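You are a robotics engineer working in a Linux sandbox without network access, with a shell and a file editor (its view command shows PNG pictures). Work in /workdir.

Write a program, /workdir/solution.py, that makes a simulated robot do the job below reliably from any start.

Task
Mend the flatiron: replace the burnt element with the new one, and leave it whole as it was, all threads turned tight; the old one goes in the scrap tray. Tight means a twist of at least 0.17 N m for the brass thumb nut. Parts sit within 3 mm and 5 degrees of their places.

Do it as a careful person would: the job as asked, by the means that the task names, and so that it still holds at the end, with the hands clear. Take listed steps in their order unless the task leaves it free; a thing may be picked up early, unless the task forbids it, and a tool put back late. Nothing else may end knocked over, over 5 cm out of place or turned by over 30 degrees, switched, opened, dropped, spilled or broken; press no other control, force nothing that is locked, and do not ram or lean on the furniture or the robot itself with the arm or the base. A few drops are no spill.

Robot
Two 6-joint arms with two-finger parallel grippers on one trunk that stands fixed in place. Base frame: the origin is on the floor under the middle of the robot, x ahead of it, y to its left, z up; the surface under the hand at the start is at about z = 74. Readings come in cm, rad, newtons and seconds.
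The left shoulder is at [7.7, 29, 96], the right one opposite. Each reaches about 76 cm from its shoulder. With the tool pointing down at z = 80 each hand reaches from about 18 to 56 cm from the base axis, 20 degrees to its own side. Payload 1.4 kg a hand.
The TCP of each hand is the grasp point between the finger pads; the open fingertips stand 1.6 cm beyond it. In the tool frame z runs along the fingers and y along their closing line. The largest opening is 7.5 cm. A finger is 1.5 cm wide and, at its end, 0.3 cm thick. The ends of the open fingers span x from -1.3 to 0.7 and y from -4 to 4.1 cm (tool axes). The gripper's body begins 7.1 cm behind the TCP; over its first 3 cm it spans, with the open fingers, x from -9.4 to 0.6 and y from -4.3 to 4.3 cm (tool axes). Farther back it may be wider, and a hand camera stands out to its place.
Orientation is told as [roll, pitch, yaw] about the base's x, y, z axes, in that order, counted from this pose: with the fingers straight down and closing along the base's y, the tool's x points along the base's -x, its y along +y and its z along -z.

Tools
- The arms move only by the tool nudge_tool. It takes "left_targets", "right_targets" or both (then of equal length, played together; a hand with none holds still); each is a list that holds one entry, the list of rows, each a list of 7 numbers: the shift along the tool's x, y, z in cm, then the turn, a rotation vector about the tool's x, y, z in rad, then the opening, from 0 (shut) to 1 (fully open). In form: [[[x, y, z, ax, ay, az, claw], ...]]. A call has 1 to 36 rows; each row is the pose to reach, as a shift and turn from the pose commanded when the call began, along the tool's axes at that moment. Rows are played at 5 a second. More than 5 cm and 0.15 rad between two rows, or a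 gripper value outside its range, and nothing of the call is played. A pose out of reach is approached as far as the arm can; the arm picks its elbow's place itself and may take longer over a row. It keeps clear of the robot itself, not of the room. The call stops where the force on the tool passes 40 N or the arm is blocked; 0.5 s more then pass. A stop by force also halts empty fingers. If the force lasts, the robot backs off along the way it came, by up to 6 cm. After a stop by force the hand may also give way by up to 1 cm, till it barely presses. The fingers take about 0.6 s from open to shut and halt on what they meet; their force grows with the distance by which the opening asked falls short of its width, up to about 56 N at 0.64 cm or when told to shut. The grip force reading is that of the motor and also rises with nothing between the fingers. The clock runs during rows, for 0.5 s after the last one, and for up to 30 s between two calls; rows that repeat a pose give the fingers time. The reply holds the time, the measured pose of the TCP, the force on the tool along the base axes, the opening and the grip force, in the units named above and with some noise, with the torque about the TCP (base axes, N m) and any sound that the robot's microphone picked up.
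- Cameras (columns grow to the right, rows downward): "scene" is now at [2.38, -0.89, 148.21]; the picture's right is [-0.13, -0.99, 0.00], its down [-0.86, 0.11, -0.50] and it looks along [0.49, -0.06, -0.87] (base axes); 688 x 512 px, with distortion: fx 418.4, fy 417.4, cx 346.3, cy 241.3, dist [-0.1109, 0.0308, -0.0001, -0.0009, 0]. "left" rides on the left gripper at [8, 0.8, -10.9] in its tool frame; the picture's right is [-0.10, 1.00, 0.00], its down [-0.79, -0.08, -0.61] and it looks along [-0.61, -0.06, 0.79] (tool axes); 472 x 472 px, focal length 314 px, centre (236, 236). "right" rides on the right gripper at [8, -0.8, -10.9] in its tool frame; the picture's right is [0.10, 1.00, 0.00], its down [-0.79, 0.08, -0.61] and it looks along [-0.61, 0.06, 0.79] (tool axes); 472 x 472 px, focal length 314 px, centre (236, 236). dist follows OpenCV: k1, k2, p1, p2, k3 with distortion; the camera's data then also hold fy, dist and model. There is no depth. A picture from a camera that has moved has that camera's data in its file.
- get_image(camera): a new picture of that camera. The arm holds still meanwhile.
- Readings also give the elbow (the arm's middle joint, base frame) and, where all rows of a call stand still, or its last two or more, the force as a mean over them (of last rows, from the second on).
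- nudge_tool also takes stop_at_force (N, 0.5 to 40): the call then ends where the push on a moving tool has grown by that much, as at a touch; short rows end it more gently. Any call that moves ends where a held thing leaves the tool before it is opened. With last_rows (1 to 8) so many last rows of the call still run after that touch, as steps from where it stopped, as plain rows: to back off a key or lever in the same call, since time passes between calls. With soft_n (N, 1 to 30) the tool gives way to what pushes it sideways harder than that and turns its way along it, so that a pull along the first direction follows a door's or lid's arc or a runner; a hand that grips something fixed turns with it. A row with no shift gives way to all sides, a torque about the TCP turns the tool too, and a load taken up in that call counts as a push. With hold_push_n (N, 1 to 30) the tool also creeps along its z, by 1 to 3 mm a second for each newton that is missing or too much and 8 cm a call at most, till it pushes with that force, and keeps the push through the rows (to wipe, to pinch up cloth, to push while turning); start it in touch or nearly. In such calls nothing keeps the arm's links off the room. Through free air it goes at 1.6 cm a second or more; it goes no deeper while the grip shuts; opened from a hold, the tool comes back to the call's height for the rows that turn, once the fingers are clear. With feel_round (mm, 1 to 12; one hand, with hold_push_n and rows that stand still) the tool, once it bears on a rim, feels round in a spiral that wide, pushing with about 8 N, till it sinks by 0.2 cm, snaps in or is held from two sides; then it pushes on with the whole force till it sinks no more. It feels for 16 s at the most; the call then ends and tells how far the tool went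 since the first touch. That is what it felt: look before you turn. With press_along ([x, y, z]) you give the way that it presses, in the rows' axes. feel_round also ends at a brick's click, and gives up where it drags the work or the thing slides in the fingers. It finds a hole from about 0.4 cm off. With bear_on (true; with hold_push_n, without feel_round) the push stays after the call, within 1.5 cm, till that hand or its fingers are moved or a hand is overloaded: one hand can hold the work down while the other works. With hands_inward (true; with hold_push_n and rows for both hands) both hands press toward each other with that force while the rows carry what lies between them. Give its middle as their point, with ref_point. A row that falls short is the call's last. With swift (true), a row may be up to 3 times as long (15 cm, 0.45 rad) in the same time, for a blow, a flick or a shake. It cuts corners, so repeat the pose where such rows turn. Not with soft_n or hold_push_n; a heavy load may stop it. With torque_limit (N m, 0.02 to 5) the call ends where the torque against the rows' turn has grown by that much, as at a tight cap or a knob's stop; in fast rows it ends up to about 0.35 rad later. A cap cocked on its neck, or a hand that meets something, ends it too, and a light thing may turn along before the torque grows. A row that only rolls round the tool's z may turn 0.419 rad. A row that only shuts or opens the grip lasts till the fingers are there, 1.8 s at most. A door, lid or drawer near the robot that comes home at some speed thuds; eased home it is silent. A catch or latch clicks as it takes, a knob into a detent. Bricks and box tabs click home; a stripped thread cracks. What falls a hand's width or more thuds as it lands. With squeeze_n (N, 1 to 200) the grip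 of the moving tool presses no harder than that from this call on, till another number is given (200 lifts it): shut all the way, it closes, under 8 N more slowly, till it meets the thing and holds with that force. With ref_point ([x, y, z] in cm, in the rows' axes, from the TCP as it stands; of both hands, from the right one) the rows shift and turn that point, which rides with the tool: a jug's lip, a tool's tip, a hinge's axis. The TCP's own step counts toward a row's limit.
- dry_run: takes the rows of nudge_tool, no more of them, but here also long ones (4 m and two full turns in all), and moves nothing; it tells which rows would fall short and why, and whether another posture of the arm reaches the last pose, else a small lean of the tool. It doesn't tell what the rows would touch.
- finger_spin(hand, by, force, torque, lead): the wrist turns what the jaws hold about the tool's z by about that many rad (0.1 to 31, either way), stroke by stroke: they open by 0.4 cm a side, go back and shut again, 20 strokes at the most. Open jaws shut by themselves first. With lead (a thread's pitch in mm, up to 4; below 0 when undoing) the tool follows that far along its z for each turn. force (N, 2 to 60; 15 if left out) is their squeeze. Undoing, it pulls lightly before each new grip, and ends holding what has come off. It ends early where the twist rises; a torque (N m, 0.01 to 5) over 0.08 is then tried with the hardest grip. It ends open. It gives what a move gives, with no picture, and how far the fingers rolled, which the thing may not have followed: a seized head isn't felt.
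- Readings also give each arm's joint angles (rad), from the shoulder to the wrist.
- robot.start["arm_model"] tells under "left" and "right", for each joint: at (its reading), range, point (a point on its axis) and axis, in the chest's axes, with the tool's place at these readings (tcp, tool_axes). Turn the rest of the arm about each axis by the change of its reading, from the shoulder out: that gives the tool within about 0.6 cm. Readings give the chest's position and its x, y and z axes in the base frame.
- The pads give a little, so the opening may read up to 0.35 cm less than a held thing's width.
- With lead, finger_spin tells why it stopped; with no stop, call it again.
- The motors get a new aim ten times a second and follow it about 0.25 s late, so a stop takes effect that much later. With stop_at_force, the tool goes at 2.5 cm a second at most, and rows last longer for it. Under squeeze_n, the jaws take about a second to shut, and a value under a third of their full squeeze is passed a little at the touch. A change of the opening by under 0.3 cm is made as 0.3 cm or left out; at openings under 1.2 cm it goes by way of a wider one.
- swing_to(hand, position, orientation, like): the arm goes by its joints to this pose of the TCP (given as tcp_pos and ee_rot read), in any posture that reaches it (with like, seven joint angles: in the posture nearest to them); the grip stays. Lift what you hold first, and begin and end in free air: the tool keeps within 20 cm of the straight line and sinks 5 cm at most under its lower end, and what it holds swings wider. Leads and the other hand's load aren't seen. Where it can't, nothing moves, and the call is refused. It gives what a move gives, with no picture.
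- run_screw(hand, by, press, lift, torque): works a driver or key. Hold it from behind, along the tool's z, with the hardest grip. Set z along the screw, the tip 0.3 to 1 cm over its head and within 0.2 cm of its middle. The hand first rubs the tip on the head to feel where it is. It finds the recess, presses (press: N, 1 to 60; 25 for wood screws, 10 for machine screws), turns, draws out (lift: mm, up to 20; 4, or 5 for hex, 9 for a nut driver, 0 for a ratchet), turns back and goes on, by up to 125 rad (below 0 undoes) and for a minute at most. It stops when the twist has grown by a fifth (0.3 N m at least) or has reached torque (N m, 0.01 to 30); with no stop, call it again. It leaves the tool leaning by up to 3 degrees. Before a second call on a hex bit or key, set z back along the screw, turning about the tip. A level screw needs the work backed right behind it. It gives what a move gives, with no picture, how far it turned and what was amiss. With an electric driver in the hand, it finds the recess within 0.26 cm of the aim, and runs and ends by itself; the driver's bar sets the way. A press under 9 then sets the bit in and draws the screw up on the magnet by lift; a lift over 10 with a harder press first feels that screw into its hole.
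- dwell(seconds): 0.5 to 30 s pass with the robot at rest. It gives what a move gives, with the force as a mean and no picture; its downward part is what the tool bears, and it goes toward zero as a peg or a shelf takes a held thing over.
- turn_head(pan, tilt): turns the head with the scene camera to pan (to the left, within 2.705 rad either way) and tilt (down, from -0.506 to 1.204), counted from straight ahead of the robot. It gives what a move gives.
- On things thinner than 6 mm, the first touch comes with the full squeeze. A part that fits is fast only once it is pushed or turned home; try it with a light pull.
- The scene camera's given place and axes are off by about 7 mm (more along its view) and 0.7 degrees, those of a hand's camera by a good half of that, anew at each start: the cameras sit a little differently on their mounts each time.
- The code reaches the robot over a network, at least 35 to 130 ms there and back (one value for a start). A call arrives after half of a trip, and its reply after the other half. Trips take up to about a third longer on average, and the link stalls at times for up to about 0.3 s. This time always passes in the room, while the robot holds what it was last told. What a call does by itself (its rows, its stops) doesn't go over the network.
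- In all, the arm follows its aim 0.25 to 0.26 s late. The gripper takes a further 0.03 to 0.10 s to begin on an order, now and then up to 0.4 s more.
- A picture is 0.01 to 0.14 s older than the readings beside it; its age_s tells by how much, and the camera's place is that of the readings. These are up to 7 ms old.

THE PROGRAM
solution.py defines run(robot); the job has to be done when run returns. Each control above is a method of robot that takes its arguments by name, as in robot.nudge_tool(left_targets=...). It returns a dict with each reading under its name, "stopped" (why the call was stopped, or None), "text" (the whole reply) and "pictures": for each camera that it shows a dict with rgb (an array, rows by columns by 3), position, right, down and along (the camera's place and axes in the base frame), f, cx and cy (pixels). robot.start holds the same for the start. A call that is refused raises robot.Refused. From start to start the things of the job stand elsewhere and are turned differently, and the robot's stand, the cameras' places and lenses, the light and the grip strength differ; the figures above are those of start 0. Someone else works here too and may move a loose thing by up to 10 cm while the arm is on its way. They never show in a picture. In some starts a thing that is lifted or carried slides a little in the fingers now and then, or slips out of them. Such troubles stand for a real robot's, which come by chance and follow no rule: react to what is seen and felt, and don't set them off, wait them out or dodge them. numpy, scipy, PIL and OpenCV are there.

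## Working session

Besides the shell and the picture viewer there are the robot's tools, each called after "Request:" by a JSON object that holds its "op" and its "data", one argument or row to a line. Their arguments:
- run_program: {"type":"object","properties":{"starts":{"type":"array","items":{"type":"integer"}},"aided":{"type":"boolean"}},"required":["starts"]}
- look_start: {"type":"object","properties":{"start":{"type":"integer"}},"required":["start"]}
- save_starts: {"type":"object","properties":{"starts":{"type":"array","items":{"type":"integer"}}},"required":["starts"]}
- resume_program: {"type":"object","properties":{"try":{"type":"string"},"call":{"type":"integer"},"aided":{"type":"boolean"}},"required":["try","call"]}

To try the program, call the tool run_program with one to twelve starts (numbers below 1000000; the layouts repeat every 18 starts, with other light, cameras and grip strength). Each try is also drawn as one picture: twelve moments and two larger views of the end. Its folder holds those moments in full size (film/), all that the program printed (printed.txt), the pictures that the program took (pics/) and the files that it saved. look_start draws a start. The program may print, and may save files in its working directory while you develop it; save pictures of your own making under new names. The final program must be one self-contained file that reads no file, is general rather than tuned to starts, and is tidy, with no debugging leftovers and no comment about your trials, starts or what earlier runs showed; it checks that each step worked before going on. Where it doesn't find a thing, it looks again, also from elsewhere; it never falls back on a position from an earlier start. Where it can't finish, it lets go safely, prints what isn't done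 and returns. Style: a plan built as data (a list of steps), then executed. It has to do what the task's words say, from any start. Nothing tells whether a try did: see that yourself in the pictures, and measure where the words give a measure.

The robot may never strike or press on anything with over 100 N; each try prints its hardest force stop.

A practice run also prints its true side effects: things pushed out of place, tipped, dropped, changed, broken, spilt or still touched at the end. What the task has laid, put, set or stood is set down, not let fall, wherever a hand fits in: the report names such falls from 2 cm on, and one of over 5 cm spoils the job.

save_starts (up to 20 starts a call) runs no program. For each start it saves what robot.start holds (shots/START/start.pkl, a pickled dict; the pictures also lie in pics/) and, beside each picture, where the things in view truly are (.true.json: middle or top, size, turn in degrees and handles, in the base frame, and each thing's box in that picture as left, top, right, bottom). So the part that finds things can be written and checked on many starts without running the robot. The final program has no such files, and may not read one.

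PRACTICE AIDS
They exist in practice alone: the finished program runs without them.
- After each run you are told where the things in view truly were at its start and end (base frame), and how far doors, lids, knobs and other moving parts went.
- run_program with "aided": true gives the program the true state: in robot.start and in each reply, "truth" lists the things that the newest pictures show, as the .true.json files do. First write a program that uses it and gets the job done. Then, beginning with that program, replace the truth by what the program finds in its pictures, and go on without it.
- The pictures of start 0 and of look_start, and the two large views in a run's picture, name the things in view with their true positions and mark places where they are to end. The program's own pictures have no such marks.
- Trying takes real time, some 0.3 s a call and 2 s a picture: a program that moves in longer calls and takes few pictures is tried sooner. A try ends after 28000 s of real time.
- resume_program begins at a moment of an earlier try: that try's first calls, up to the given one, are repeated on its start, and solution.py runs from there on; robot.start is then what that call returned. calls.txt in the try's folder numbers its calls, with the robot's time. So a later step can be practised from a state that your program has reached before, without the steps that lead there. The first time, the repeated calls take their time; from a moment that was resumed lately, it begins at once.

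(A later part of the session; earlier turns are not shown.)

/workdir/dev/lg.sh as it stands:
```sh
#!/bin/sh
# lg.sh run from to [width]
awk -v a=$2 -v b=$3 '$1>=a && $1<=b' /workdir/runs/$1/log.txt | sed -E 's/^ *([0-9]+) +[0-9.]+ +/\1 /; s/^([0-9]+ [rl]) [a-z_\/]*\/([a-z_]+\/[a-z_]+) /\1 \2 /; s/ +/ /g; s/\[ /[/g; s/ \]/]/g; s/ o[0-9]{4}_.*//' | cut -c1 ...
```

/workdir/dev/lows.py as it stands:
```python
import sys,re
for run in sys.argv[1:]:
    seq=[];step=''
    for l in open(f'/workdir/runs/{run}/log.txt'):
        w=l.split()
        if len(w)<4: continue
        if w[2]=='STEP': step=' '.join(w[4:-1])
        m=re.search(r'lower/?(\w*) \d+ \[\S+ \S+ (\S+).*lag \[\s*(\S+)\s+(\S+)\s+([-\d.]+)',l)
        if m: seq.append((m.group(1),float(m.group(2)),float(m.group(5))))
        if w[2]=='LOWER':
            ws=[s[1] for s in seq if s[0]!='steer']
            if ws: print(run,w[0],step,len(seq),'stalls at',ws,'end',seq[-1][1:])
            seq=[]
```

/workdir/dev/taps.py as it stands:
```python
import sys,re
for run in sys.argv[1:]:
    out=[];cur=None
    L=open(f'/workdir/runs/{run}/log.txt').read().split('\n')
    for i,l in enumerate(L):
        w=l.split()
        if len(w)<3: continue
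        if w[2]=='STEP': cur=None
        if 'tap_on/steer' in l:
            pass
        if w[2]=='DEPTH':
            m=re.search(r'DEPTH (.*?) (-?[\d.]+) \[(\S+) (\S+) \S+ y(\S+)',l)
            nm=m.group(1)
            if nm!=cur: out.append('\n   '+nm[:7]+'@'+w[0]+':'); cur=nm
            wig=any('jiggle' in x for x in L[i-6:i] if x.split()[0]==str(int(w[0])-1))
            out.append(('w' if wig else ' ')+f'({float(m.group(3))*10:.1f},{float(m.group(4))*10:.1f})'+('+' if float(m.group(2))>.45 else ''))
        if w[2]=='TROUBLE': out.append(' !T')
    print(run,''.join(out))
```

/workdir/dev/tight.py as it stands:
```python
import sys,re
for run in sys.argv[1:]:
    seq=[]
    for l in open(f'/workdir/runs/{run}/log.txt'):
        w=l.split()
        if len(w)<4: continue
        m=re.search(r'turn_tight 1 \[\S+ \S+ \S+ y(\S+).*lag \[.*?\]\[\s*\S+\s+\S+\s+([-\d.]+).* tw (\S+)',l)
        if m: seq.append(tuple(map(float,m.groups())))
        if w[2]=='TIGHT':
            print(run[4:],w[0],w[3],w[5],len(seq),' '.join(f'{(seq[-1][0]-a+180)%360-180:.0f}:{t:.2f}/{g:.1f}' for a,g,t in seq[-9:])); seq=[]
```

```bash
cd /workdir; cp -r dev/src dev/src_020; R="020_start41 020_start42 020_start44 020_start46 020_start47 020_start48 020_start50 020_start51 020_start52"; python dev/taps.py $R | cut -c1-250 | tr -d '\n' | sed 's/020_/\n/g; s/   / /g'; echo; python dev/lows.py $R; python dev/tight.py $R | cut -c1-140
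```

```text
start41  new ele@435: (-1.3,-1.2)+ plate@502: (-0.4,-0.2)+ cover@549: (-1.1,-0.2)+ knob@589: (-0.0,-0.5)+ handle@621: (0.2,0.4)+ front n@653: (-0.9,0.8)+ rear nu@764: (-1.5,0.5)w(-0.3,-0.1)+
start42  new ele@410: (-0.0,-0.8)+ plate@474: (0.5,-0.9)+ cover@518: (0.2,-0.6)+ knob@553: (0.2,-1.4)+ handle@580: (0.2,-0.0)+ front n@616: (-1.0,1.7)w(0.9,0.8)+ rear nu@718: (1.2,-0.5)w(2.1,-1.4) (-1.6,0.8)w(-1.5,0.9) (-2.2,0.1)w(-2.3,-0.2) (1.4,1.7)w(0.3,0.6)+
start44  new ele@413: (-1.5,1.5)w(-1.3,3.4) (-0.2,-0.4)+ plate@486: (-0.8,0.6)+ cover@536: (0.2,-0.6)+ knob@575: (0.2,-1.0)+ handle@603: (0.0,0.6)+ front n@636: (-0.0,0.7)+ rear nu@751: (-0.6,2.0)w(-1.0,2.9) (-0.9,-2.1)w(-1.3,-1.5) (1.7,-1.1)w(1.3,-0.3) (-0.6,-0.5)+
start46  new ele@409: (-1.4,0.3)+ plate@471: (-0.6,1.2)+ cover@521: (-1.0,0.2)+ knob@556: (-1.7,0.1)+ !T handle@605: (0.5,-0.3)+ front n@637: (0.3,-0.8)w(0.0,-0.0) (-0.5,2.0)w(0.5,1.2)+ rear nu@750: (-1.8,1.2)w(-1.5,0.9) (0.7,0.0)+ !T !T
start47  new ele@413: (0.3,0.4)+ plate@477: (0.4,-0.1)+ cover@524: (0.6,0.5)+ knob@565: (-0.8,-0.0)+ handle@593: (0.4,-0.5)+ front n@627: (-0.0,1.1)w(0.3,0.5)+ rear nu@726: (-0.6,-0.1)+
start48  !T !T new ele@457: (0.2,-0.7)w(0.8,-0.5)+ plate@526: (0.3,-0.3)+ cover@575: (-0.7,0.4)+ knob@613: (0.2,-0.4)+ handle@639: (-2.6,-1.0)+ !T !T !T front n@795: (0.8,-1.6)w(0.5,-1.5) (-0.6,0.9)w(-0.4,-1.2) (0.9,-1.2)w(1.3,-1.4) (1.0,-0.2)w(0.9,-0.0) (-2.1,0.4)w(-1.6,0.2) (1.6,2.4)w(1.7,0.3) (-1.0,1.0)w(-0.1,1.2) (-0.5,1.3)w(-0.1,1.4) (-2.4,-5.6)w(-1.0,-6.3)+ rear nu@999: (0.2,-1.9)w(-0.0,-2.2) (0.1,0.6)+
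start50  new ele@418: (-1.8,3.0)w(-0.8,2.2) (-0.7,1.9)+ plate@493: (-0.5,2.2)w(-0.6,4.6) (1.0,-0.8)+ cover@555: (-0.7,1.9)+ knob@596: (-1.3,-0.4)+ handle@624: (-1.4,1.7)+ front n@661: (0.3,0.3)w(0.7,1.2) (-1.6,0.4)w(-0.9,1.1) (0.9,-0.3)w(2.3,-0.5) (-1.0,-0.3)w(-0.7,0.4) (-0.5,-3.6)w(-0.3,-2.3) (1.6,1.1)w(2.3,2.4) (0.5,-0.1)w(1.0,0.8) (-0.7,1.9)+ rear nu@837: (-0.6,0.3)+ !T !T !T !T !T !T
start51  !T new ele@433: (-0.3,0.1)w(-0.3,0.7)+ plate@499: (-0.2,-0.5)+ cover@548: (-1.2,0.6)+ knob@585: (-0.5,0.2)w(-1.3,1.4) (-1.1,-2.0)w(-2.3,-0.4) (1.8,-0.6)+ handle@635: (-1.4,1.1)w(-1.7,2.4) (0.7,-0.4)+ front n@674: (0.8,-0.0)+ rear nu@772: (0.4,-1.0)+
start52  new ele@415: (0.1,1.2)w(0.8,-0.3)+ plate@483: (1.5,-0.2)w(1.1,0.1)+ cover@538: (0.7,1.3)w(1.3,1.0) (0.4,-1.2)+ knob@591: (1.1,-1.5)+ handle@621: (0.2,-0.3)w(0.5,-1.1)+ front n@656: (-0.7,-0.9)w(-0.9,-1.3) (1.2,0.8)w(0.9,1.1) (-0.7,-0.1)+ rear nu@787: (0.3,-1.4)w(-0.1,-1.4) (-0.4,3.0)w(0.1,2.3) (-0.0,-0.5)+
020_start41 445 put on the new element 10 stalls at [86.91] end (77.99, 1.43)
020_start41 557 put on the cover 8 stalls at [86.56] end (80.82, 1.21)
020_start42 588 put on the handle 8 stalls at [89.18] end (85.05, 1.31)
020_start44 497 put on the plate 11 stalls at [86.86] end (78.6, 1.07)
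020_start44 545 put on the cover 9 stalls at [86.71] end (80.97, 1.27)
020_start46 482 put on the plate 11 stalls at [86.92] end (78.46, 1.16)
020_start46 883 scrap the burnt element 17 stalls at [77.88, 77.97, 77.93, 77.99, 78.04, 78.1, 78.04, 78.03] end (78.03, 0.86)
020_start46 935 scrap the burnt element 17 stalls at [78.31, 78.29, 78.32, 78.32, 78.36, 78.41, 78.46, 78.35] end (78.35, 0.87)
020_start47 423 put on the new element 10 stalls at [87.11] end (78.19, 0.84)
020_start47 532 put on the cover 8 stalls at [86.48] end (80.82, 0.73)
020_start48 468 put on the new element 9 stalls at [86.8] end (78.2, 0.96)
020_start48 536 put on the plate 10 stalls at [87.1] end (78.92, 0.49)
020_start48 583 put on the cover 8 stalls at [86.31] end (81.11, 1.03)
020_start48 648 put on the handle 9 stalls at [89.35, 85.97] end (85.62, 1.18)
020_start50 514 put on the plate 11 stalls at [87.3] end (78.86, 1.09)
020_start50 631 put on the handle 7 stalls at [89.7] end (85.83, 0.76)
020_start51 444 put on the new element 9 stalls at [86.89] end (78.06, 0.86)
020_start51 509 put on the plate 10 stalls at [87.0] end (78.8, 0.52)
020_start51 557 put on the cover 9 stalls at [86.71] end (81.0, 1.4)
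020_start52 497 put on the plate 12 stalls at [87.66, 86.76] end (78.73, 0.47)
020_start52 560 put on the cover 11 stalls at [86.79, 85.94] end (80.87, 1.39)
020_start52 630 put on the handle 7 stalls at [90.06] end (85.43, 0.6)
start41 741 front True 25 -18:0.23/2.0 -15:0.15/2.5 -12:0.17/2.3 -8:0.28/2.4 -6:0.21/2.8 -5:0.29/3.0 -3:0.27/2.9 -2:0.26/3.4 0:0.27/3.4
start41 845 rear True 16 -18:0.26/2.1 -15:0.27/2.2 -13:0.20/2.4 -10:0.13/2.3 -8:0.19/2.6 -5:0.23/2.8 -3:0.27/2.6 -1:0.24/2.9 0:0.31/3.3
start42 698 front True 17 -16:0.18/2.7 -13:0.23/2.3 -10:0.26/2.4 -8:0.35/2.5 -7:0.21/2.7 -5:0.25/2.6 -3:0.25/2.7 -2:0.24/3.3 0:0.26/3.3
start42 829 rear True 18 -18:0.21/2.7 -15:0.20/2.7 -13:0.23/2.6 -10:0.18/2.1 -8:0.18/2.3 -5:0.25/2.8 -3:0.28/2.8 -2:0.24/3.0 0:0.31/3.2
start44 727 front True 28 -20:0.12/2.1 -17:0.12/1.7 -12:0.14/1.7 -8:0.27/2.6 -6:0.24/2.6 -5:0.25/3.2 -3:0.25/3.0 -2:0.30/3.1 0:0.32/3.3
start44 866 rear True 23 -21:0.36/2.4 -19:0.22/2.6 -17:0.22/2.5 -14:0.20/1.9 -11:0.17/1.4 -7:0.13/1.6 -3:0.29/2.7 -1:0.30/2.7 0:0.45/3.1
start46 725 front True 13 -26:0.07/1.0 -19:0.17/1.3 -14:0.19/1.9 -10:0.26/2.1 -7:0.13/2.4 -5:0.33/2.5 -3:0.20/2.7 -2:0.28/3.0 0:0.29/3.1
start46 839 rear True 17 -16:0.26/2.3 -14:0.28/2.4 -12:0.28/2.4 -10:0.17/2.1 -8:0.20/2.3 -5:0.26/2.7 -3:0.27/3.0 -1:0.29/2.8 0:0.39/3.0
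start47 705 front True 13 -26:0.13/0.7 -20:0.08/1.3 -14:0.25/1.7 -10:0.19/2.1 -7:0.30/2.3 -5:0.29/2.4 -3:0.25/2.7 -2:0.35/2.8 0:0.31/2.9
start47 803 rear True 14 -28:0.14/1.4 -22:0.09/1.3 -16:0.12/1.5 -11:0.19/2.0 -7:0.24/2.4 -5:0.26/2.7 -3:0.27/2.6 -2:0.31/2.8 0:0.31/2.9
start48 975 front True 30 -22:0.09/1.7 -16:0.14/1.9 -11:0.28/2.2 -9:0.27/2.4 -8:0.19/2.8 -5:0.20/2.6 -3:0.26/2.7 -1:0.32/2.8 0:0.39/3.2
start48 1087 rear True 15 -23:0.19/1.7 -18:0.11/2.0 -14:0.15/2.4 -10:0.21/2.3 -7:0.24/2.3 -5:0.23/2.9 -3:0.27/3.0 -2:0.27/3.1 0:0.29/3.2
start50 816 front True 24 -30:0.03/0.9 -23:0.09/1.0 -17:0.24/1.6 -13:0.15/1.9 -9:0.17/2.0 -5:0.29/2.6 -4:0.23/2.7 -2:0.24/2.7 0:0.39/2.8
start50 915 rear True 15 -22:0.12/1.6 -17:0.15/2.0 -12:0.20/2.1 -9:0.24/2.6 -7:0.25/2.7 -5:0.31/2.8 -3:0.25/2.8 -2:0.26/3.0 0:0.43/2.9
start51 750 front True 13 -27:0.09/1.2 -20:0.17/1.3 -15:0.11/1.4 -10:0.24/1.9 -7:0.27/2.3 -5:0.29/2.5 -3:0.31/2.6 -2:0.26/3.0 0:0.39/2.8
start51 849 rear True 14 -27:0.13/1.4 -21:0.14/1.3 -16:0.21/1.9 -12:0.17/2.0 -8:0.18/2.4 -5:0.29/2.3 -3:0.24/2.8 -2:0.28/2.9 0:0.35/3.0
start52 765 front True 25 -20:0.31/2.9 -18:0.22/2.8 -17:0.20/2.8 -14:0.13/2.3 -11:0.19/1.7 -7:0.11/2.0 -3:0.22/2.7 -1:0.31/2.8 0:0.27/3.4
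start52 886 rear True 16 -23:0.18/1.7 -18:0.14/1.9 -14:0.14/2.2 -10:0.21/2.4 -7:0.23/2.6 -5:0.23/3.0 -3:0.35/2.7 -2:0.24/3.1 0:0.30/3.2
```

```bash
cd /workdir; grep -h "SITS burnt" runs/019_start*/log.txt runs/020_start*/log.txt | cut -c1-140; ls runs/020_start49/*sits*
```

```text
 372  524.5 SITS burnt element True [ 0.02 -0.01  0.27][-1.4  0.3  0.3] 0.86 0.99 o0372_sits_burnt_element
 376  554.9 SITS burnt element True [0.03 0.03 0.19][-1.4  0.1 -0.1] 0.84 1.0 o0376_sits_burnt_element
 378  522.2 SITS burnt element True [0.03 0.02 0.16][-1.1  0.   0. ] 0.79 1.0 o0378_sits_burnt_element
 374  518.1 SITS burnt element True [0.05 0.01 0.2 ][-1.2  0.8 -0. ] 0.85 0.99 o0374_sits_burnt_element
 369  509.2 SITS burnt element True [0.02 0.02 0.2 ][-1.2 -0.2  0.1] 0.79 0.98 o0369_sits_burnt_element
 388  533.9 SITS burnt element True [0.06 0.01 0.18][-1.1  1.2 -0.2] 0.83 0.99 o0388_sits_burnt_element
 371  525.2 SITS burnt element True [-0.02 -0.01  0.07][0.3 0.  0.2] 0.87 1.0 o0371_sits_burnt_element
 374  524.4 SITS burnt element True [ 0.02 -0.02  0.28][-1.1  1.1  0.3] 0.81 0.98 o0374_sits_burnt_element
 371  515.5 SITS burnt element True [0.05 0.01 0.24][-1.4  0.7 -0. ] 0.83 0.99 o0371_sits_burnt_element
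 371  509.9 SITS burnt element True [ 0.05 -0.04  0.29][-1.3  0.8  0.2] 0.79 0.99 o0371_sits_burnt_element
 376  561.2 SITS burnt element True [0.06 0.02 0.18][-1.4  0.6 -0.1] 0.82 0.99 o0376_sits_burnt_element
 373  529.6 SITS burnt element True [ 0.08 -0.04  0.29][-1.4  1.2  0. ] 0.82 0.99 o0373_sits_burnt_element
 375  537.4 SITS burnt element True [0.05 0.04 0.14][-1.2  0.1  0. ] 0.85 0.97 o0375_sits_burnt_element
 372  508.2 SITS burnt element True [0.03 0.03 0.15][-1.   0.1 -0. ] 0.92 0.99 o0372_sits_burnt_element
 372  507.2 SITS burnt element True [ 0.04 -0.01  0.32][-1.5  1.2  0.2] 0.85 0.98 o0372_sits_burnt_element
 416  579.1 SITS burnt element True [ 0.06 -0.01  0.26][-1.5  0.2  0.2] 0.78 0.99 o0416_sits_burnt_element
 371  529.2 SITS burnt element False [ 0.03 -0.08  0.4 ][-1.4  1.5  0.5] 0.78 0.98 o0371_sits_burnt_element
 377  538.1 SITS burnt element True [0.02 0.02 0.15][-1.   0.1  0.1] 0.81 1.0 o0377_sits_burnt_element
 395  568.0 SITS burnt element True [0.05 0.02 0.23][-1.4  0.6 -0.1] 0.9 0.99 o0395_sits_burnt_element
 375  514.5 SITS burnt element True [ 0.07 -0.06  0.34][-1.4  0.7  0.6] 0.81 0.98 o0375_sits_burnt_element
runs/020_start49/o0371_sits_burnt_element.jpg
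```

```bash
cd /workdir; sh dev/lg.sh 020_start44 837 868 150 | cut -c1-140 | sed 's/screw_on.turn_tight/tt/'
```

```text
837 r stroke/turn_wrist 6 [27.71 -25.84 87.77 y174.6 t[-0.4 -0.7]] lag [-0.02 0.06 -0.][-0.2 -0.2 0.8] F [0.1, -0.8, 0.0] tw 0.03 g 2.38 13.
838 r wind_back/set_fingers 1 [27.72 -25.92 87.78 y174.3 t[-0.5 -0.5]] lag [-0.01 -0.02 0.01][0. -0.1 0.6] F [-0.2, 0.3, 0.3] tw 0.03 g 3.77
839 r wind_back/turn_wrist 6 [27.91 -26.07 87.77 y-72.6 t[-0.5 -0.4]] lag [0.19 -0.16 -0.][0.1 -0.2 -1.1] F [1.0, 1.3, 0.5] tw 0.01 g 3.77 0
840 WIND rear nut 0.12 [26.30 -31.56 75.08 y-102.8 t[0.6 0.5]] [0.95 0.75]
840 T soleplate [27.0, -31.3, 80.9] -103.0 0 [74.9, 86.9]
840 T brass thumb nut [28.2, -25.9, 86.3] -17.0 0 [85.5, 87.1]
840 T brass thumb nut [26.1, -35.0, 86.3] -88.0 0 [85.5, 87.1]
840 T brass thumb nut [28.2, -25.9, 86.3] -17.0 0 [85.5, 87.1]
840 T brass thumb nut [26.1, -35.0, 86.3] -88.0 0 [85.5, 87.1]
841 r grip/set_fingers 1 [27.79 -26.01 87.73 y-72.1 t[-0.7 -0.6]] lag [0.06 -0.11 -0.04][-0.1 0.1 -0.7] F [0.6, -0.5, -0.5] tw 0.01 g 2.38 5
842 r tt 2 [27.83 -26.05 87.68 y-72.4 t[-0.6 -0.7]] lag [0.05 -0.04 1.25][-0.1 -0.2 -0.2] F [-2.5, 1.0, 13.8] tw 0.03 g 2.3
843 r tt 1 [27.79 -26.05 87.65 y-79.3 t[-0.3 -0.6]] lag [0.01 -0.04 1.22][-0.2 -0.5 0.2] F [-2.6, 0.9, 11.4] tw 0.04 g 2.38
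844 r tt 1 [27.77 -26.04 87.64 y-86.2 t[-0.2 -0.6]] lag [-0.01 -0.03 1.2][-0.2 -0.6 0.8] F [-0.3, 1.7, 9.4] tw 0.05 g 2.38 
845 r tt 1 [27.76 -26.02 87.63 y-93.7 t[-0.2 -0.6]] lag [-0.03 -0.01 1.2][-0.4 -0.7 0.8] F [-1.1, 0.6, 11.2] tw 0.03 g 2.38
846 r tt 1 [27.75 -26.03 87.62 y-101.7 t[-0.3 -0.7]] lag [-0.04 -0.02 1.19][-0.6 -0.6 0.2] F [-0.4, 0.4, 11.3] tw 0.02 g 2.
847 r tt 1 [27.72 -26.06 87.62 y-108.6 t[-0.3 -0.4]] lag [-0.07 -0.05 1.19][-0.3 -0.6 0.8] F [-2.1, 2.3, 8.5] tw 0.09 g 2.3
848 r tt 1 [27.71 -26.05 87.61 y-116.0 t[-0.5 -0.5]] lag [-0.08 -0.04 1.17][-0.6 -0.4 0.8] F [-2.0, 0.8, 10.7] tw 0.12 g 2.
849 r tt 1 [27.70 -26.02 87.60 y-122.7 t[-0.7 -0.5]] lag [-0.08 -0.02 1.17][-0.7 -0.2 1.3] F [-3.1, 0.2, 10.6] tw 0.2 g 2.3
850 r tt 1 [27.70 -26.01 87.60 y-127.4 t[-0.8 -0.4]] lag [-0.09 0. 1.16][-0.7 -0.1 1.7] F [-2.3, 0.7, 12.0] tw 0.24 g 2.38 
851 r tt 1 [27.69 -26.01 87.59 y-130.6 t[-0.8 -0.4]] lag [-0.1 -0. 1.16][-0.7 -0.1 2.2] F [-2.7, 0.5, 11.5] tw 0.33 g 2.38 
852 r tt 1 [27.69 -26.00 87.59 y-132.3 t[-0.7 -0.3]] lag [-0.1 0.01 1.16][-0.7 -0.2 2.4] F [-0.9, 0.2, 9.1] tw 0.32 g 2.38 
853 r tt 1 [27.68 -26.00 87.59 y-134.0 t[-0.7 -0.1]] lag [-0.11 0.01 1.16][-0.4 -0.2 2.4] F [-0.8, 2.1, 11.2] tw 0.24 g 2.3
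854 r tt 1 [27.68 -26.00 87.59 y-135.4 t[-0.6 -0.1]] lag [-0.11 0.01 1.16][-0.5 -0.2 2.6] F [-0.6, 1.3, 10.5] tw 0.27 g 2.3
855 r tt 1 [27.69 -26.01 87.59 y-137.2 t[-0.7 -0.2]] lag [-0.1 -0.01 1.15][-0.6 -0.1 2.6] F [-0.7, 0.9, 11.6] tw 0.36 g 2.3
856 r tt 1 [27.68 -25.99 87.58 y-138.8 t[-0.7 -0.2]] lag [-0.11 0.02 1.15][-0.6 -0.1 2.7] F [-0.4, 0.0, 10.2] tw 0.29 g 2.3
857 r tt 1 [27.69 -26.01 87.57 y-140.8 t[-0.8 -0.1]] lag [-0.09 0. 1.14][-0.6 -0. 2.4] F [-0.9, 2.3, 9.3] tw 0.36 g 2.38 51
858 r tt 1 [27.69 -25.97 87.57 y-142.3 t[-0.6 -0.1]] lag [-0.1 0.03 1.13][-0.6 -0.2 2.6] F [-0.3, 0.7, 9.4] tw 0.22 g 2.38 
859 r tt 1 [27.69 -25.96 87.55 y-144.2 t[-0.4 -0.]] lag [-0.1 0.05 1.11][-0.6 -0.3 2.5] F [-0.8, 0.5, 8.3] tw 0.22 g 2.38 5
860 r tt 1 [27.71 -25.95 87.53 y-147.2 t[-1. 0.1]] lag [-0.08 0.06 1.1][-0.5 0.2 1.9] F [-1.1, -0.1, 8.7] tw 0.2 g 2.38 51.
861 r tt 1 [27.72 -25.95 87.50 y-150.5 t[-0.7 0.2]] lag [-0.07 0.06 1.07][-0.4 0. 1.4] F [-1.4, 0.3, 8.3] tw 0.17 g 2.35 50
862 r tt 1 [27.76 -25.93 87.49 y-154.2 t[-0.4 0.2]] lag [-0.03 0.08 1.05][-0.5 -0.3 1.6] F [-0.4, 0.9, 9.8] tw 0.13 g 2.35 
863 r tt 1 [27.82 -25.90 87.47 y-158.5 t[-0.5 0.5]] lag [0.03 0.11 1.03][-0.2 -0.1 2.7] F [-0.4, 0.8, 8.6] tw 0.29 g 2.32 5
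864 r tt 1 [27.85 -25.90 87.47 y-160.3 t[-0.3 0.5]] lag [0.06 0.11 1.03][-0.2 -0.3 2.7] F [-0.6, 3.2, 8.4] tw 0.3 g 2.32 50
865 r tt 1 [27.85 -25.90 87.47 y-161.6 t[-0.4 0.5]] lag [0.07 0.11 1.04][-0.3 -0.2 3.1] F [-1.1, -0.3, 7.8] tw 0.45 g 2.32 
866 r tt 2 [27.83 -25.91 87.56 y-161.5 t[-0.4 0.5]] lag [-0.02 -0.01 0.09][0. -0. 0.1] F [-1.0, 1.4, 1.1] tw 0.03 g 2.32 51
866 TIGHT rear nut True
866 T soleplate [27.0, -31.3, 80.9] -103.0 0 [74.9, 86.9]
866 T brass thumb nut [28.3, -25.9, 86.3] -84.0 0 [85.5, 87.1]
866 T brass thumb nut [26.1, -35.0, 86.3] -89.0 0 [85.5, 87.1]
867 r screw_on/set_fingers 1 [27.77 -25.91 87.48 y-161.6 t[-0.5 0.5]] lag [-0.08 -0.01 0.01][0. 0.2 -0.] F [0.1, -0.3, -0.4] tw -0.06 g 3.83
868 r glide/steer 3 [27.72 -25.89 89.59 y-161.7 t[-0.8 0.5]] lag [-0.13 0.02 -0.13][-0. 0.4 -0.1] F [-0.5, 1.1, -0.7] tw 0.01 g 3.83 0.0
```

```bash
cd /workdir; sh dev/lg.sh 020_start48 655 796 185 | grep -v "glide/steer\|snapshot\| T \(chrome\|red\|black\|new\|scrap\|iron\|burnt\)" | head -90
```

```text
655 SEE soleplate True [29.54 -35.46 75.21 y-90.9 t[-0.4 0.5]] d [-0.03 0.03 -0.01][0. -0. 0.2] score [0.68 0.58 0.55] share [0.81 0.46 0.81 0.81 0.81] view [0.89 0.89 0.89 0.89 0.89] 0
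655 T soleplate [29.7, -34.3, 80.9] -90.0 0 [74.9, 86.9]
655 SITS handle True [-0.02 0.03 -0.16][0.2 -0. 0.2] 0.94 1.0
655 T soleplate [29.7, -34.3, 80.9] -90.0 0 [74.9, 86.9]
655 STEP 19 tighten the front nut 2165
656 r travel/swing 16 [37.15 -18.70 81.67 y167.9 t[-0.2 -0.1]] lag [-0.24 -0.23 0.05][-0.2 0.3 0.1] F [-0.7, -0.1, 0.3] tw 0.01 g 3.84 0.1
658 SEE front nut True [37.32 -18.52 74.98 y-102.2 t[-0. -0.1]] d [-0.07 -0.05 0.][0. 0. 0.] score [0.8 0.52 0.44] share [0.9 0.29 0.3 0.9 0.9] view [1. 1. 1. 1. 1.] 0.1s
658 T brass thumb nut [47.1, -13.2, 75.7] 56.0 0 [74.9, 76.5]
658 T brass thumb nut [37.4, -17.5, 75.7] -17.0 0 [74.9, 76.5]
665 r grip/set_fingers 1 [37.19 -18.46 76.97 y168.2 t[-0.2 0.1]] lag [-0.15 0.1 -0.15][0.1 0.3 0.3] F [-0.2, 0.5, -0.3] tw 0.01 g 2.37 50.5
666 r take/lift 1 [37.11 -18.49 77.03 y168.1 t[-0.3 0.1]] lag [-0.08 -0.03 -0.24][-0.1 0.1 -0.1] F [-0.5, 0.8, -0.8] tw 0.0 g 2.37 50.0
669 GRASP front nut d [-0.09 0.05 0.][0. 0.1 0.] nom [-0.23 0.05 -0.15][0.1 -0.1 0.3] share [0.65 0.52 0.51 0.57 0.47 0.36 0.65 0.52 0.51 0.52 0.44 0.38 0.18 0.2 0.15 0.27 0.21 0.3] [37
669 T brass thumb nut [47.1, -13.2, 75.7] 56.0 0 [74.9, 76.5]
669 T brass thumb nut [37.3, -17.4, 78.7] -18.0 0 [77.9, 79.6]
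670 TEXT ['stopped in row 7 (right hand): the held thing left the tool; the commanded pose is now the measured one']
670 TROUBLE the right arm was stopped: stopped in row 7 (right hand): the held thing left the tool; the commanded pose is now the measured one
670 r travel/swing 13 [35.24 -29.72 88.66 y174.2 t[-0. 0.]] lag [0. 0. 0.][0. 0. 0.] F [-1.0, -0.5, -0.2] tw 0.02 g 0.0 34.5
670 RECOVER
670 T soleplate [29.7, -34.3, 80.9] -90.0 0 [74.9, 86.9]
670 T brass thumb nut [47.1, -13.2, 75.7] 56.0 0 [74.9, 76.5]
670 T brass thumb nut [37.2, -28.0, 75.9] 102.0 40 [74.2, 77.6]
671 r free_hand/set_fingers 1 [35.27 -29.72 88.69 y174.1 t[0.1 -0.]] lag [0.03 0. 0.03][-0. -0.1 -0.1] F [0.2, -0.3, -0.1] tw -0.02 g 1.29 0.1
672 r travel/swing 6 [27.20 -41.86 99.79 y151.8 t[8.2 -4.6]] lag [0.2 0.14 -0.21][-0. 0.3 0.4] F [-0.1, -0.4, 0.8] tw -0.02 g 1.29 0.2
675 r travel/swing 7 [38.35 -31.80 84.64 y158.7 t[-8. -9.3]] lag [-0.05 -0.12 0.03][0.3 -0.5 -0.3] F [-0.4, 0.3, -0.1] tw -0.01 g 1.29 0.1
678 r travel/swing 10 [42.68 -33.39 85.03 y97.5 t[-13.9 7.2]] lag [0.1 0.1 0.09][-0.1 -0.4 0.6] F [-1.9, 0.9, 0.3] tw 0.0 g 1.29 0.0
680 SEE front nut False [36.37 -29.02 74.90 y-96.2 t[0. -0.]] d [0.89 0.67 -0.][0. 0. -0.] score [0.8 0.5 0.38] share [0.82 0.26 0.28 0.32 0.49] view [1. 1. 1. 1. 1.] 0.0s
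680 T brass thumb nut [47.1, -13.2, 75.7] 56.0 0 [74.9, 76.5]
680 T brass thumb nut [37.2, -28.1, 75.9] 102.0 39 [74.3, 77.6]
681 r travel/swing 10 [27.15 -41.99 100.06 y151.3 t[8.6 -5.]] lag [0.15 0.01 0.06][-0.3 -0.1 -0.1] F [0.1, -0.2, -0.2] tw -0.01 g 1.29 0.0
682 SEE front nut True [36.85 -29.00 74.90 y-96.2 t[0. 0.]] d [1.37 0.69 0.][-0. 0. -0.] score [0.75 0.56 0.52] share [1. 0.71 0.59 0.78 0.65] view [1. 1. 1. 1. 1.] 0.1s
682 T brass thumb nut [47.1, -13.2, 75.7] 56.0 0 [74.9, 76.5]
682 T brass thumb nut [37.2, -28.1, 75.9] 102.0 39 [74.3, 77.6]
683 r travel/swing 8 [41.45 -31.03 85.13 y136.4 t[3.6 11.1]] lag [-0.2 -0.34 0.14][-0.3 -0.2 0.] F [-0.4, -0.3, -0.4] tw 0.01 g 1.29 0.1
686 r travel/swing 6 [43.56 -26.84 82.72 y118.1 t[-15.7 2.1]] lag [-0.02 -0.18 0.17][0.3 -0.5 0.2] F [0.0, -0.5, -0.1] tw 0.01 g 1.29 0.2
688 SEE front nut False [36.62 -28.90 74.90 y-96.2 t[0. 0.]] d [-0.23 0.1 -0.][-0. 0. 0.] score [0.74 0.54 0.36] share [0.62 0.39 0.2 0.6 0.43] view [1. 1. 1. 1. 1.] 0.1s
688 T brass thumb nut [47.1, -13.2, 75.7] 56.0 0 [74.9, 76.5]
688 T brass thumb nut [37.2, -28.1, 75.9] 102.0 39 [74.3, 77.6]
689 r travel/swing 4 [37.84 -24.00 89.01 y118.4 t[-8.2 4.3]] lag [-0.04 -0.21 -0.01][-0. 0.4 -0.2] F [1.4, 0.0, 0.5] tw 0.01 g 1.29 0.1
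692 r travel/swing 6 [30.69 -28.53 95.75 y146.2 t[-0.8 2.9]] lag [0.24 0.24 0.03][-0.1 0. -0.] F [0.2, 0.0, 0.9] tw 0.0 g 1.29 0.1
695 r travel/swing 8 [34.69 -34.01 93.56 y-165.4 t[-12.7 7.8]] lag [0. 0.27 0.15][0. -0.2 0.3] F [0.0, -0.4, 0.1] tw -0.02 g 1.29 0.0
697 SEE front nut True [36.46 -29.06 74.90 y-96.2 t[-0. 0.]] d [0.98 0.64 -0.][-0. -0. -0.] score [0.66 0.47 0.44] share [0.52 0.39 0.46 0.24 0.52] view [1. 0.95 0.98 1. 1.] 0.1s
697 T brass thumb nut [47.1, -13.2, 75.7] 56.0 0 [74.9, 76.5]
697 T brass thumb nut [37.2, -28.1, 75.9] 102.0 39 [74.3, 77.6]
698 r travel/swing 5 [39.61 -26.40 85.00 y-171.7 t[-10.1 18.7]] lag [-0.23 -0.39 0.03][-0.2 0.2 -0.2] F [0.1, 0.0, 0.0] tw 0.01 g 1.29 0.1
701 r travel/swing 7 [37.45 -23.28 84.42 y178.8 t[2.6 -13.4]] lag [-0.08 -0.09 -0.13][0. 0.3 0.1] F [0.2, -0.4, -0.2] tw 0.02 g 1.29 0.1
703 SEE front nut False [36.35 -28.96 74.90 y-96.2 t[-0. 0.]] d [-0.11 0.09 -0.][-0. -0. 0.] score [0.76 0.47 0.43] share [0.49 0.38 0.41 0.49 0.36] view [1. 1. 1. 1. 1.] 0.1s
703 T brass thumb nut [47.1, -13.2, 75.7] 56.0 0 [74.9, 76.5]
703 T brass thumb nut [37.2, -28.1, 75.9] 102.0 39 [74.3, 77.6]
703 TROUBLE the front nut is not to be seen
703 RECOVER
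703 T soleplate [29.7, -34.3, 80.9] -90.0 0 [74.9, 86.9]
703 T brass thumb nut [47.1, -13.2, 75.7] 56.0 0 [74.9, 76.5]
703 T brass thumb nut [37.2, -28.1, 75.9] 102.0 39 [74.3, 77.6]
704 r travel/swing 8 [27.03 -42.04 99.68 y151.4 t[8.1 -4.5]] lag [0.03 -0.04 -0.32][0.1 0.4 0.1] F [-1.2, -0.1, -0.5] tw -0.02 g 1.29 0.1
707 r travel/swing 12 [38.42 -26.08 83.62 y-136.4 t[-1.9 -0.5]] lag [-0.22 -0.12 0.13][0.2 0.1 -0.9] F [-0.3, 0.4, 0.0] tw -0.01 g 1.29 0.1
710 r travel/swing 7 [40.84 -22.00 83.32 y-165.5 t[-2. -24.8]] lag [-0.01 -0.15 0.07][0.3 -0.1 0.1] F [-1.1, -0.3, -0.7] tw 0.01 g 1.29 0.1
712 SEE front nut False [36.42 -29.18 74.90 y-96.2 t[0. -0.]] d [-0.04 -0.13 0.][0. 0. -0.] score [0.72 0.52 0.4] share [0.5 0.32 0.29 0.53 0.43] view [1. 1. 1. 1. 1.] 0.0s
712 T brass thumb nut [47.1, -13.2, 75.7] 56.0 0 [74.9, 76.5]
712 T brass thumb nut [37.2, -28.1, 75.9] 102.0 39 [74.3, 77.6]
713 r travel/swing 9 [26.97 -41.91 99.72 y151.3 t[7.9 -4.6]] lag [-0.03 0.09 -0.28][0.1 0.6 -0.1] F [-0.5, 0.2, -0.8] tw -0.03 g 1.29 0.0
714 SEE front nut True [36.87 -29.01 74.90 y-96.2 t[0. 0.]] d [0.41 0.04 0.][-0. 0. -0.] score [0.75 0.58 0.51] share [1. 0.68 0.59 0.68 0.62] view [1. 1. 1. 1. 1.] 0.1s
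714 T brass thumb nut [47.1, -13.2, 75.7] 56.0 0 [74.9, 76.5]
714 T brass thumb nut [37.2, -28.1, 75.9] 102.0 39 [74.3, 77.6]
715 r travel/swing 8 [41.18 -29.51 83.70 y174.6 t[-7.8 -8.1]] lag [0.07 -0.01 0.23][0.3 -0.4 -0.3] F [-0.9, 0.0, 0.7] tw -0.01 g 1.29 0.1
718 r travel/swing 6 [43.20 -34.21 83.50 y-170.8 t[-12.9 17.6]] lag [-0. 0.15 0.25][-0.3 -0.4 0.4] F [-0.8, 0.0, -0.1] tw -0.03 g 1.29 0.1
720 SEE front nut False [36.41 -29.03 74.90 y-96.2 t[0. -0.]] d [-0.46 -0.02 0.][0. 0. 0.] score [0.77 0.51 0.41] share [0.57 0.32 0.33 0.32 0.34] view [1. 1. 1. 1. 1.] 0.1s
720 T brass thumb nut [47.1, -13.2, 75.7] 56.0 0 [74.9, 76.5]
720 T brass thumb nut [37.2, -28.1, 75.9] 102.0 39 [74.3, 77.6]
721 r travel/swing 7 [33.09 -32.02 92.06 y-139.0 t[-9.7 1.1]] lag [0.03 0.02 -0.18][0.1 0.5 -0.5] F [1.3, -0.3, -0.1] tw 0.02 g 1.29 0.1
724 r travel/swing 5 [23.80 -34.00 99.74 y-132.0 t[8.3 12.7]] lag [0.24 -0.03 -0.01][-0.4 -0.1 0.1] F [-0.5, 0.5, 0.1] tw -0.01 g 1.29 0.0
727 r travel/swing 6 [40.26 -38.97 102.17 y-109.0 t[7.8 3.5]] lag [-0.15 0.03 0.07][0.3 -0.1 -0.6] F [-0.9, -0.1, -0.9] tw 0.01 g 1.29 0.0
729 SEE front nut True [36.44 -29.07 74.90 y-96.2 t[-0. -0.]] d [-0.02 -0.01 -0.][0. -0. 0.] score [0.65 0.53 0.53] share [0.63 0.54 0.57 0.63 0.65] view [1. 1. 1. 1. 1.] 0.1s
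729 T brass thumb nut [47.1, -13.2, 75.7] 56.0 0 [74.9, 76.5]
729 T brass thumb nut [37.2, -28.1, 75.9] 102.0 39 [74.3, 77.6]
730 r travel/swing 7 [35.48 -23.92 86.58 y-84.8 t[-18.7 -6.9]] lag [0.01 -0.02 0.06][0.3 0. -0.4] F [-1.5, -0.2, 0.2] tw -0.03 g 1.29 0.0
733 r travel/swing 9 [34.40 -24.09 87.11 y-125.2 t[13.9 5.1]] lag [0.15 0.07 -0.04][0.2 0.6 0.3] F [0.5, -0.5, 0.3] tw 0.02 g 1.29 0.0
735 SEE front nut False [36.78 -29.12 74.90 y-96.2 t[-0. -0.]] d [0.34 -0.05 -0.][0. -0. 0.] score [0.61 0.56 0.41] share [0.6 0.42 0.57 0.59 0.38] view [1. 1. 1. 1. 1.] 0.1s
735 T brass thumb nut [47.1, -13.2, 75.7] 56.0 0 [74.9, 76.5]
735 T brass thumb nut [37.2, -28.1, 75.9] 102.0 39 [74.3, 77.6]
735 TROUBLE the front nut is not to be seen
735 RECOVER
735 T soleplate [29.7, -34.3, 80.9] -90.0 0 [74.9, 86.9]
735 T brass thumb nut [47.1, -13.2, 75.7] 56.0 0 [74.9, 76.5]
735 T brass thumb nut [37.2, -28.1, 75.9] 102.0 39 [74.3, 77.6]
736 r travel/swing 13 [27.10 -41.81 100.00 y152.0 t[8.6 -4.7]] lag [0.1 0.19 0.][-0.1 -0. 0.6] F [0.5, 0.6, -0.1] tw 0.02 g 1.29 0.0
739 r travel/swing 8 [37.97 -30.93 82.78 y153.3 t[-0.9 9.4]] lag [-0.27 -0.36 0.06][-0.3 -0. -0.2] F [-1.2, -0.5, 0.7] tw 0.03 g 1.29 0.1
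742 r travel/swing 10 [40.75 -30.82 81.15 y98.3 t[-18.6 4.3]] lag [0.03 0.19 0.09][-0.3 -0.5 0.7] F [-1.6, -0.2, 0.1] tw 0.02 g 1.29 0.1
744 SEE front nut False [36.46 -28.88 74.90 y-96.2 t[-0. -0.]] d [0.02 0.19 0.][0. -0. -0.] score [0.53 0.43 0.32] share [0.61 0.37 0.37 0.61 0.43] view [1. 1. 1. 1. 1.] 0.1s
744 T brass thumb nut [47.1, -13.2, 75.7] 56.0 0 [74.9, 76.5]
744 T brass thumb nut [37.2, -28.1, 75.9] 102.0 39 [74.3, 77.6]
```

```bash
cd /workdir; wc -l dev/src/*.py
```

```text
   20 dev/src/00_head.py
   83 dev/src/10_geometry.py
  106 dev/src/20_shapes.py
   98 dev/src/25_parts.py
  155 dev/src/30_vision.py
  203 dev/src/40_arm.py
   79 dev/src/45_calibration.py
  237 dev/src/50_bench.py
  219 dev/src/60_looking.py
  274 dev/src/70_handling.py
  188 dev/src/80_plan.py
 1662 total
```

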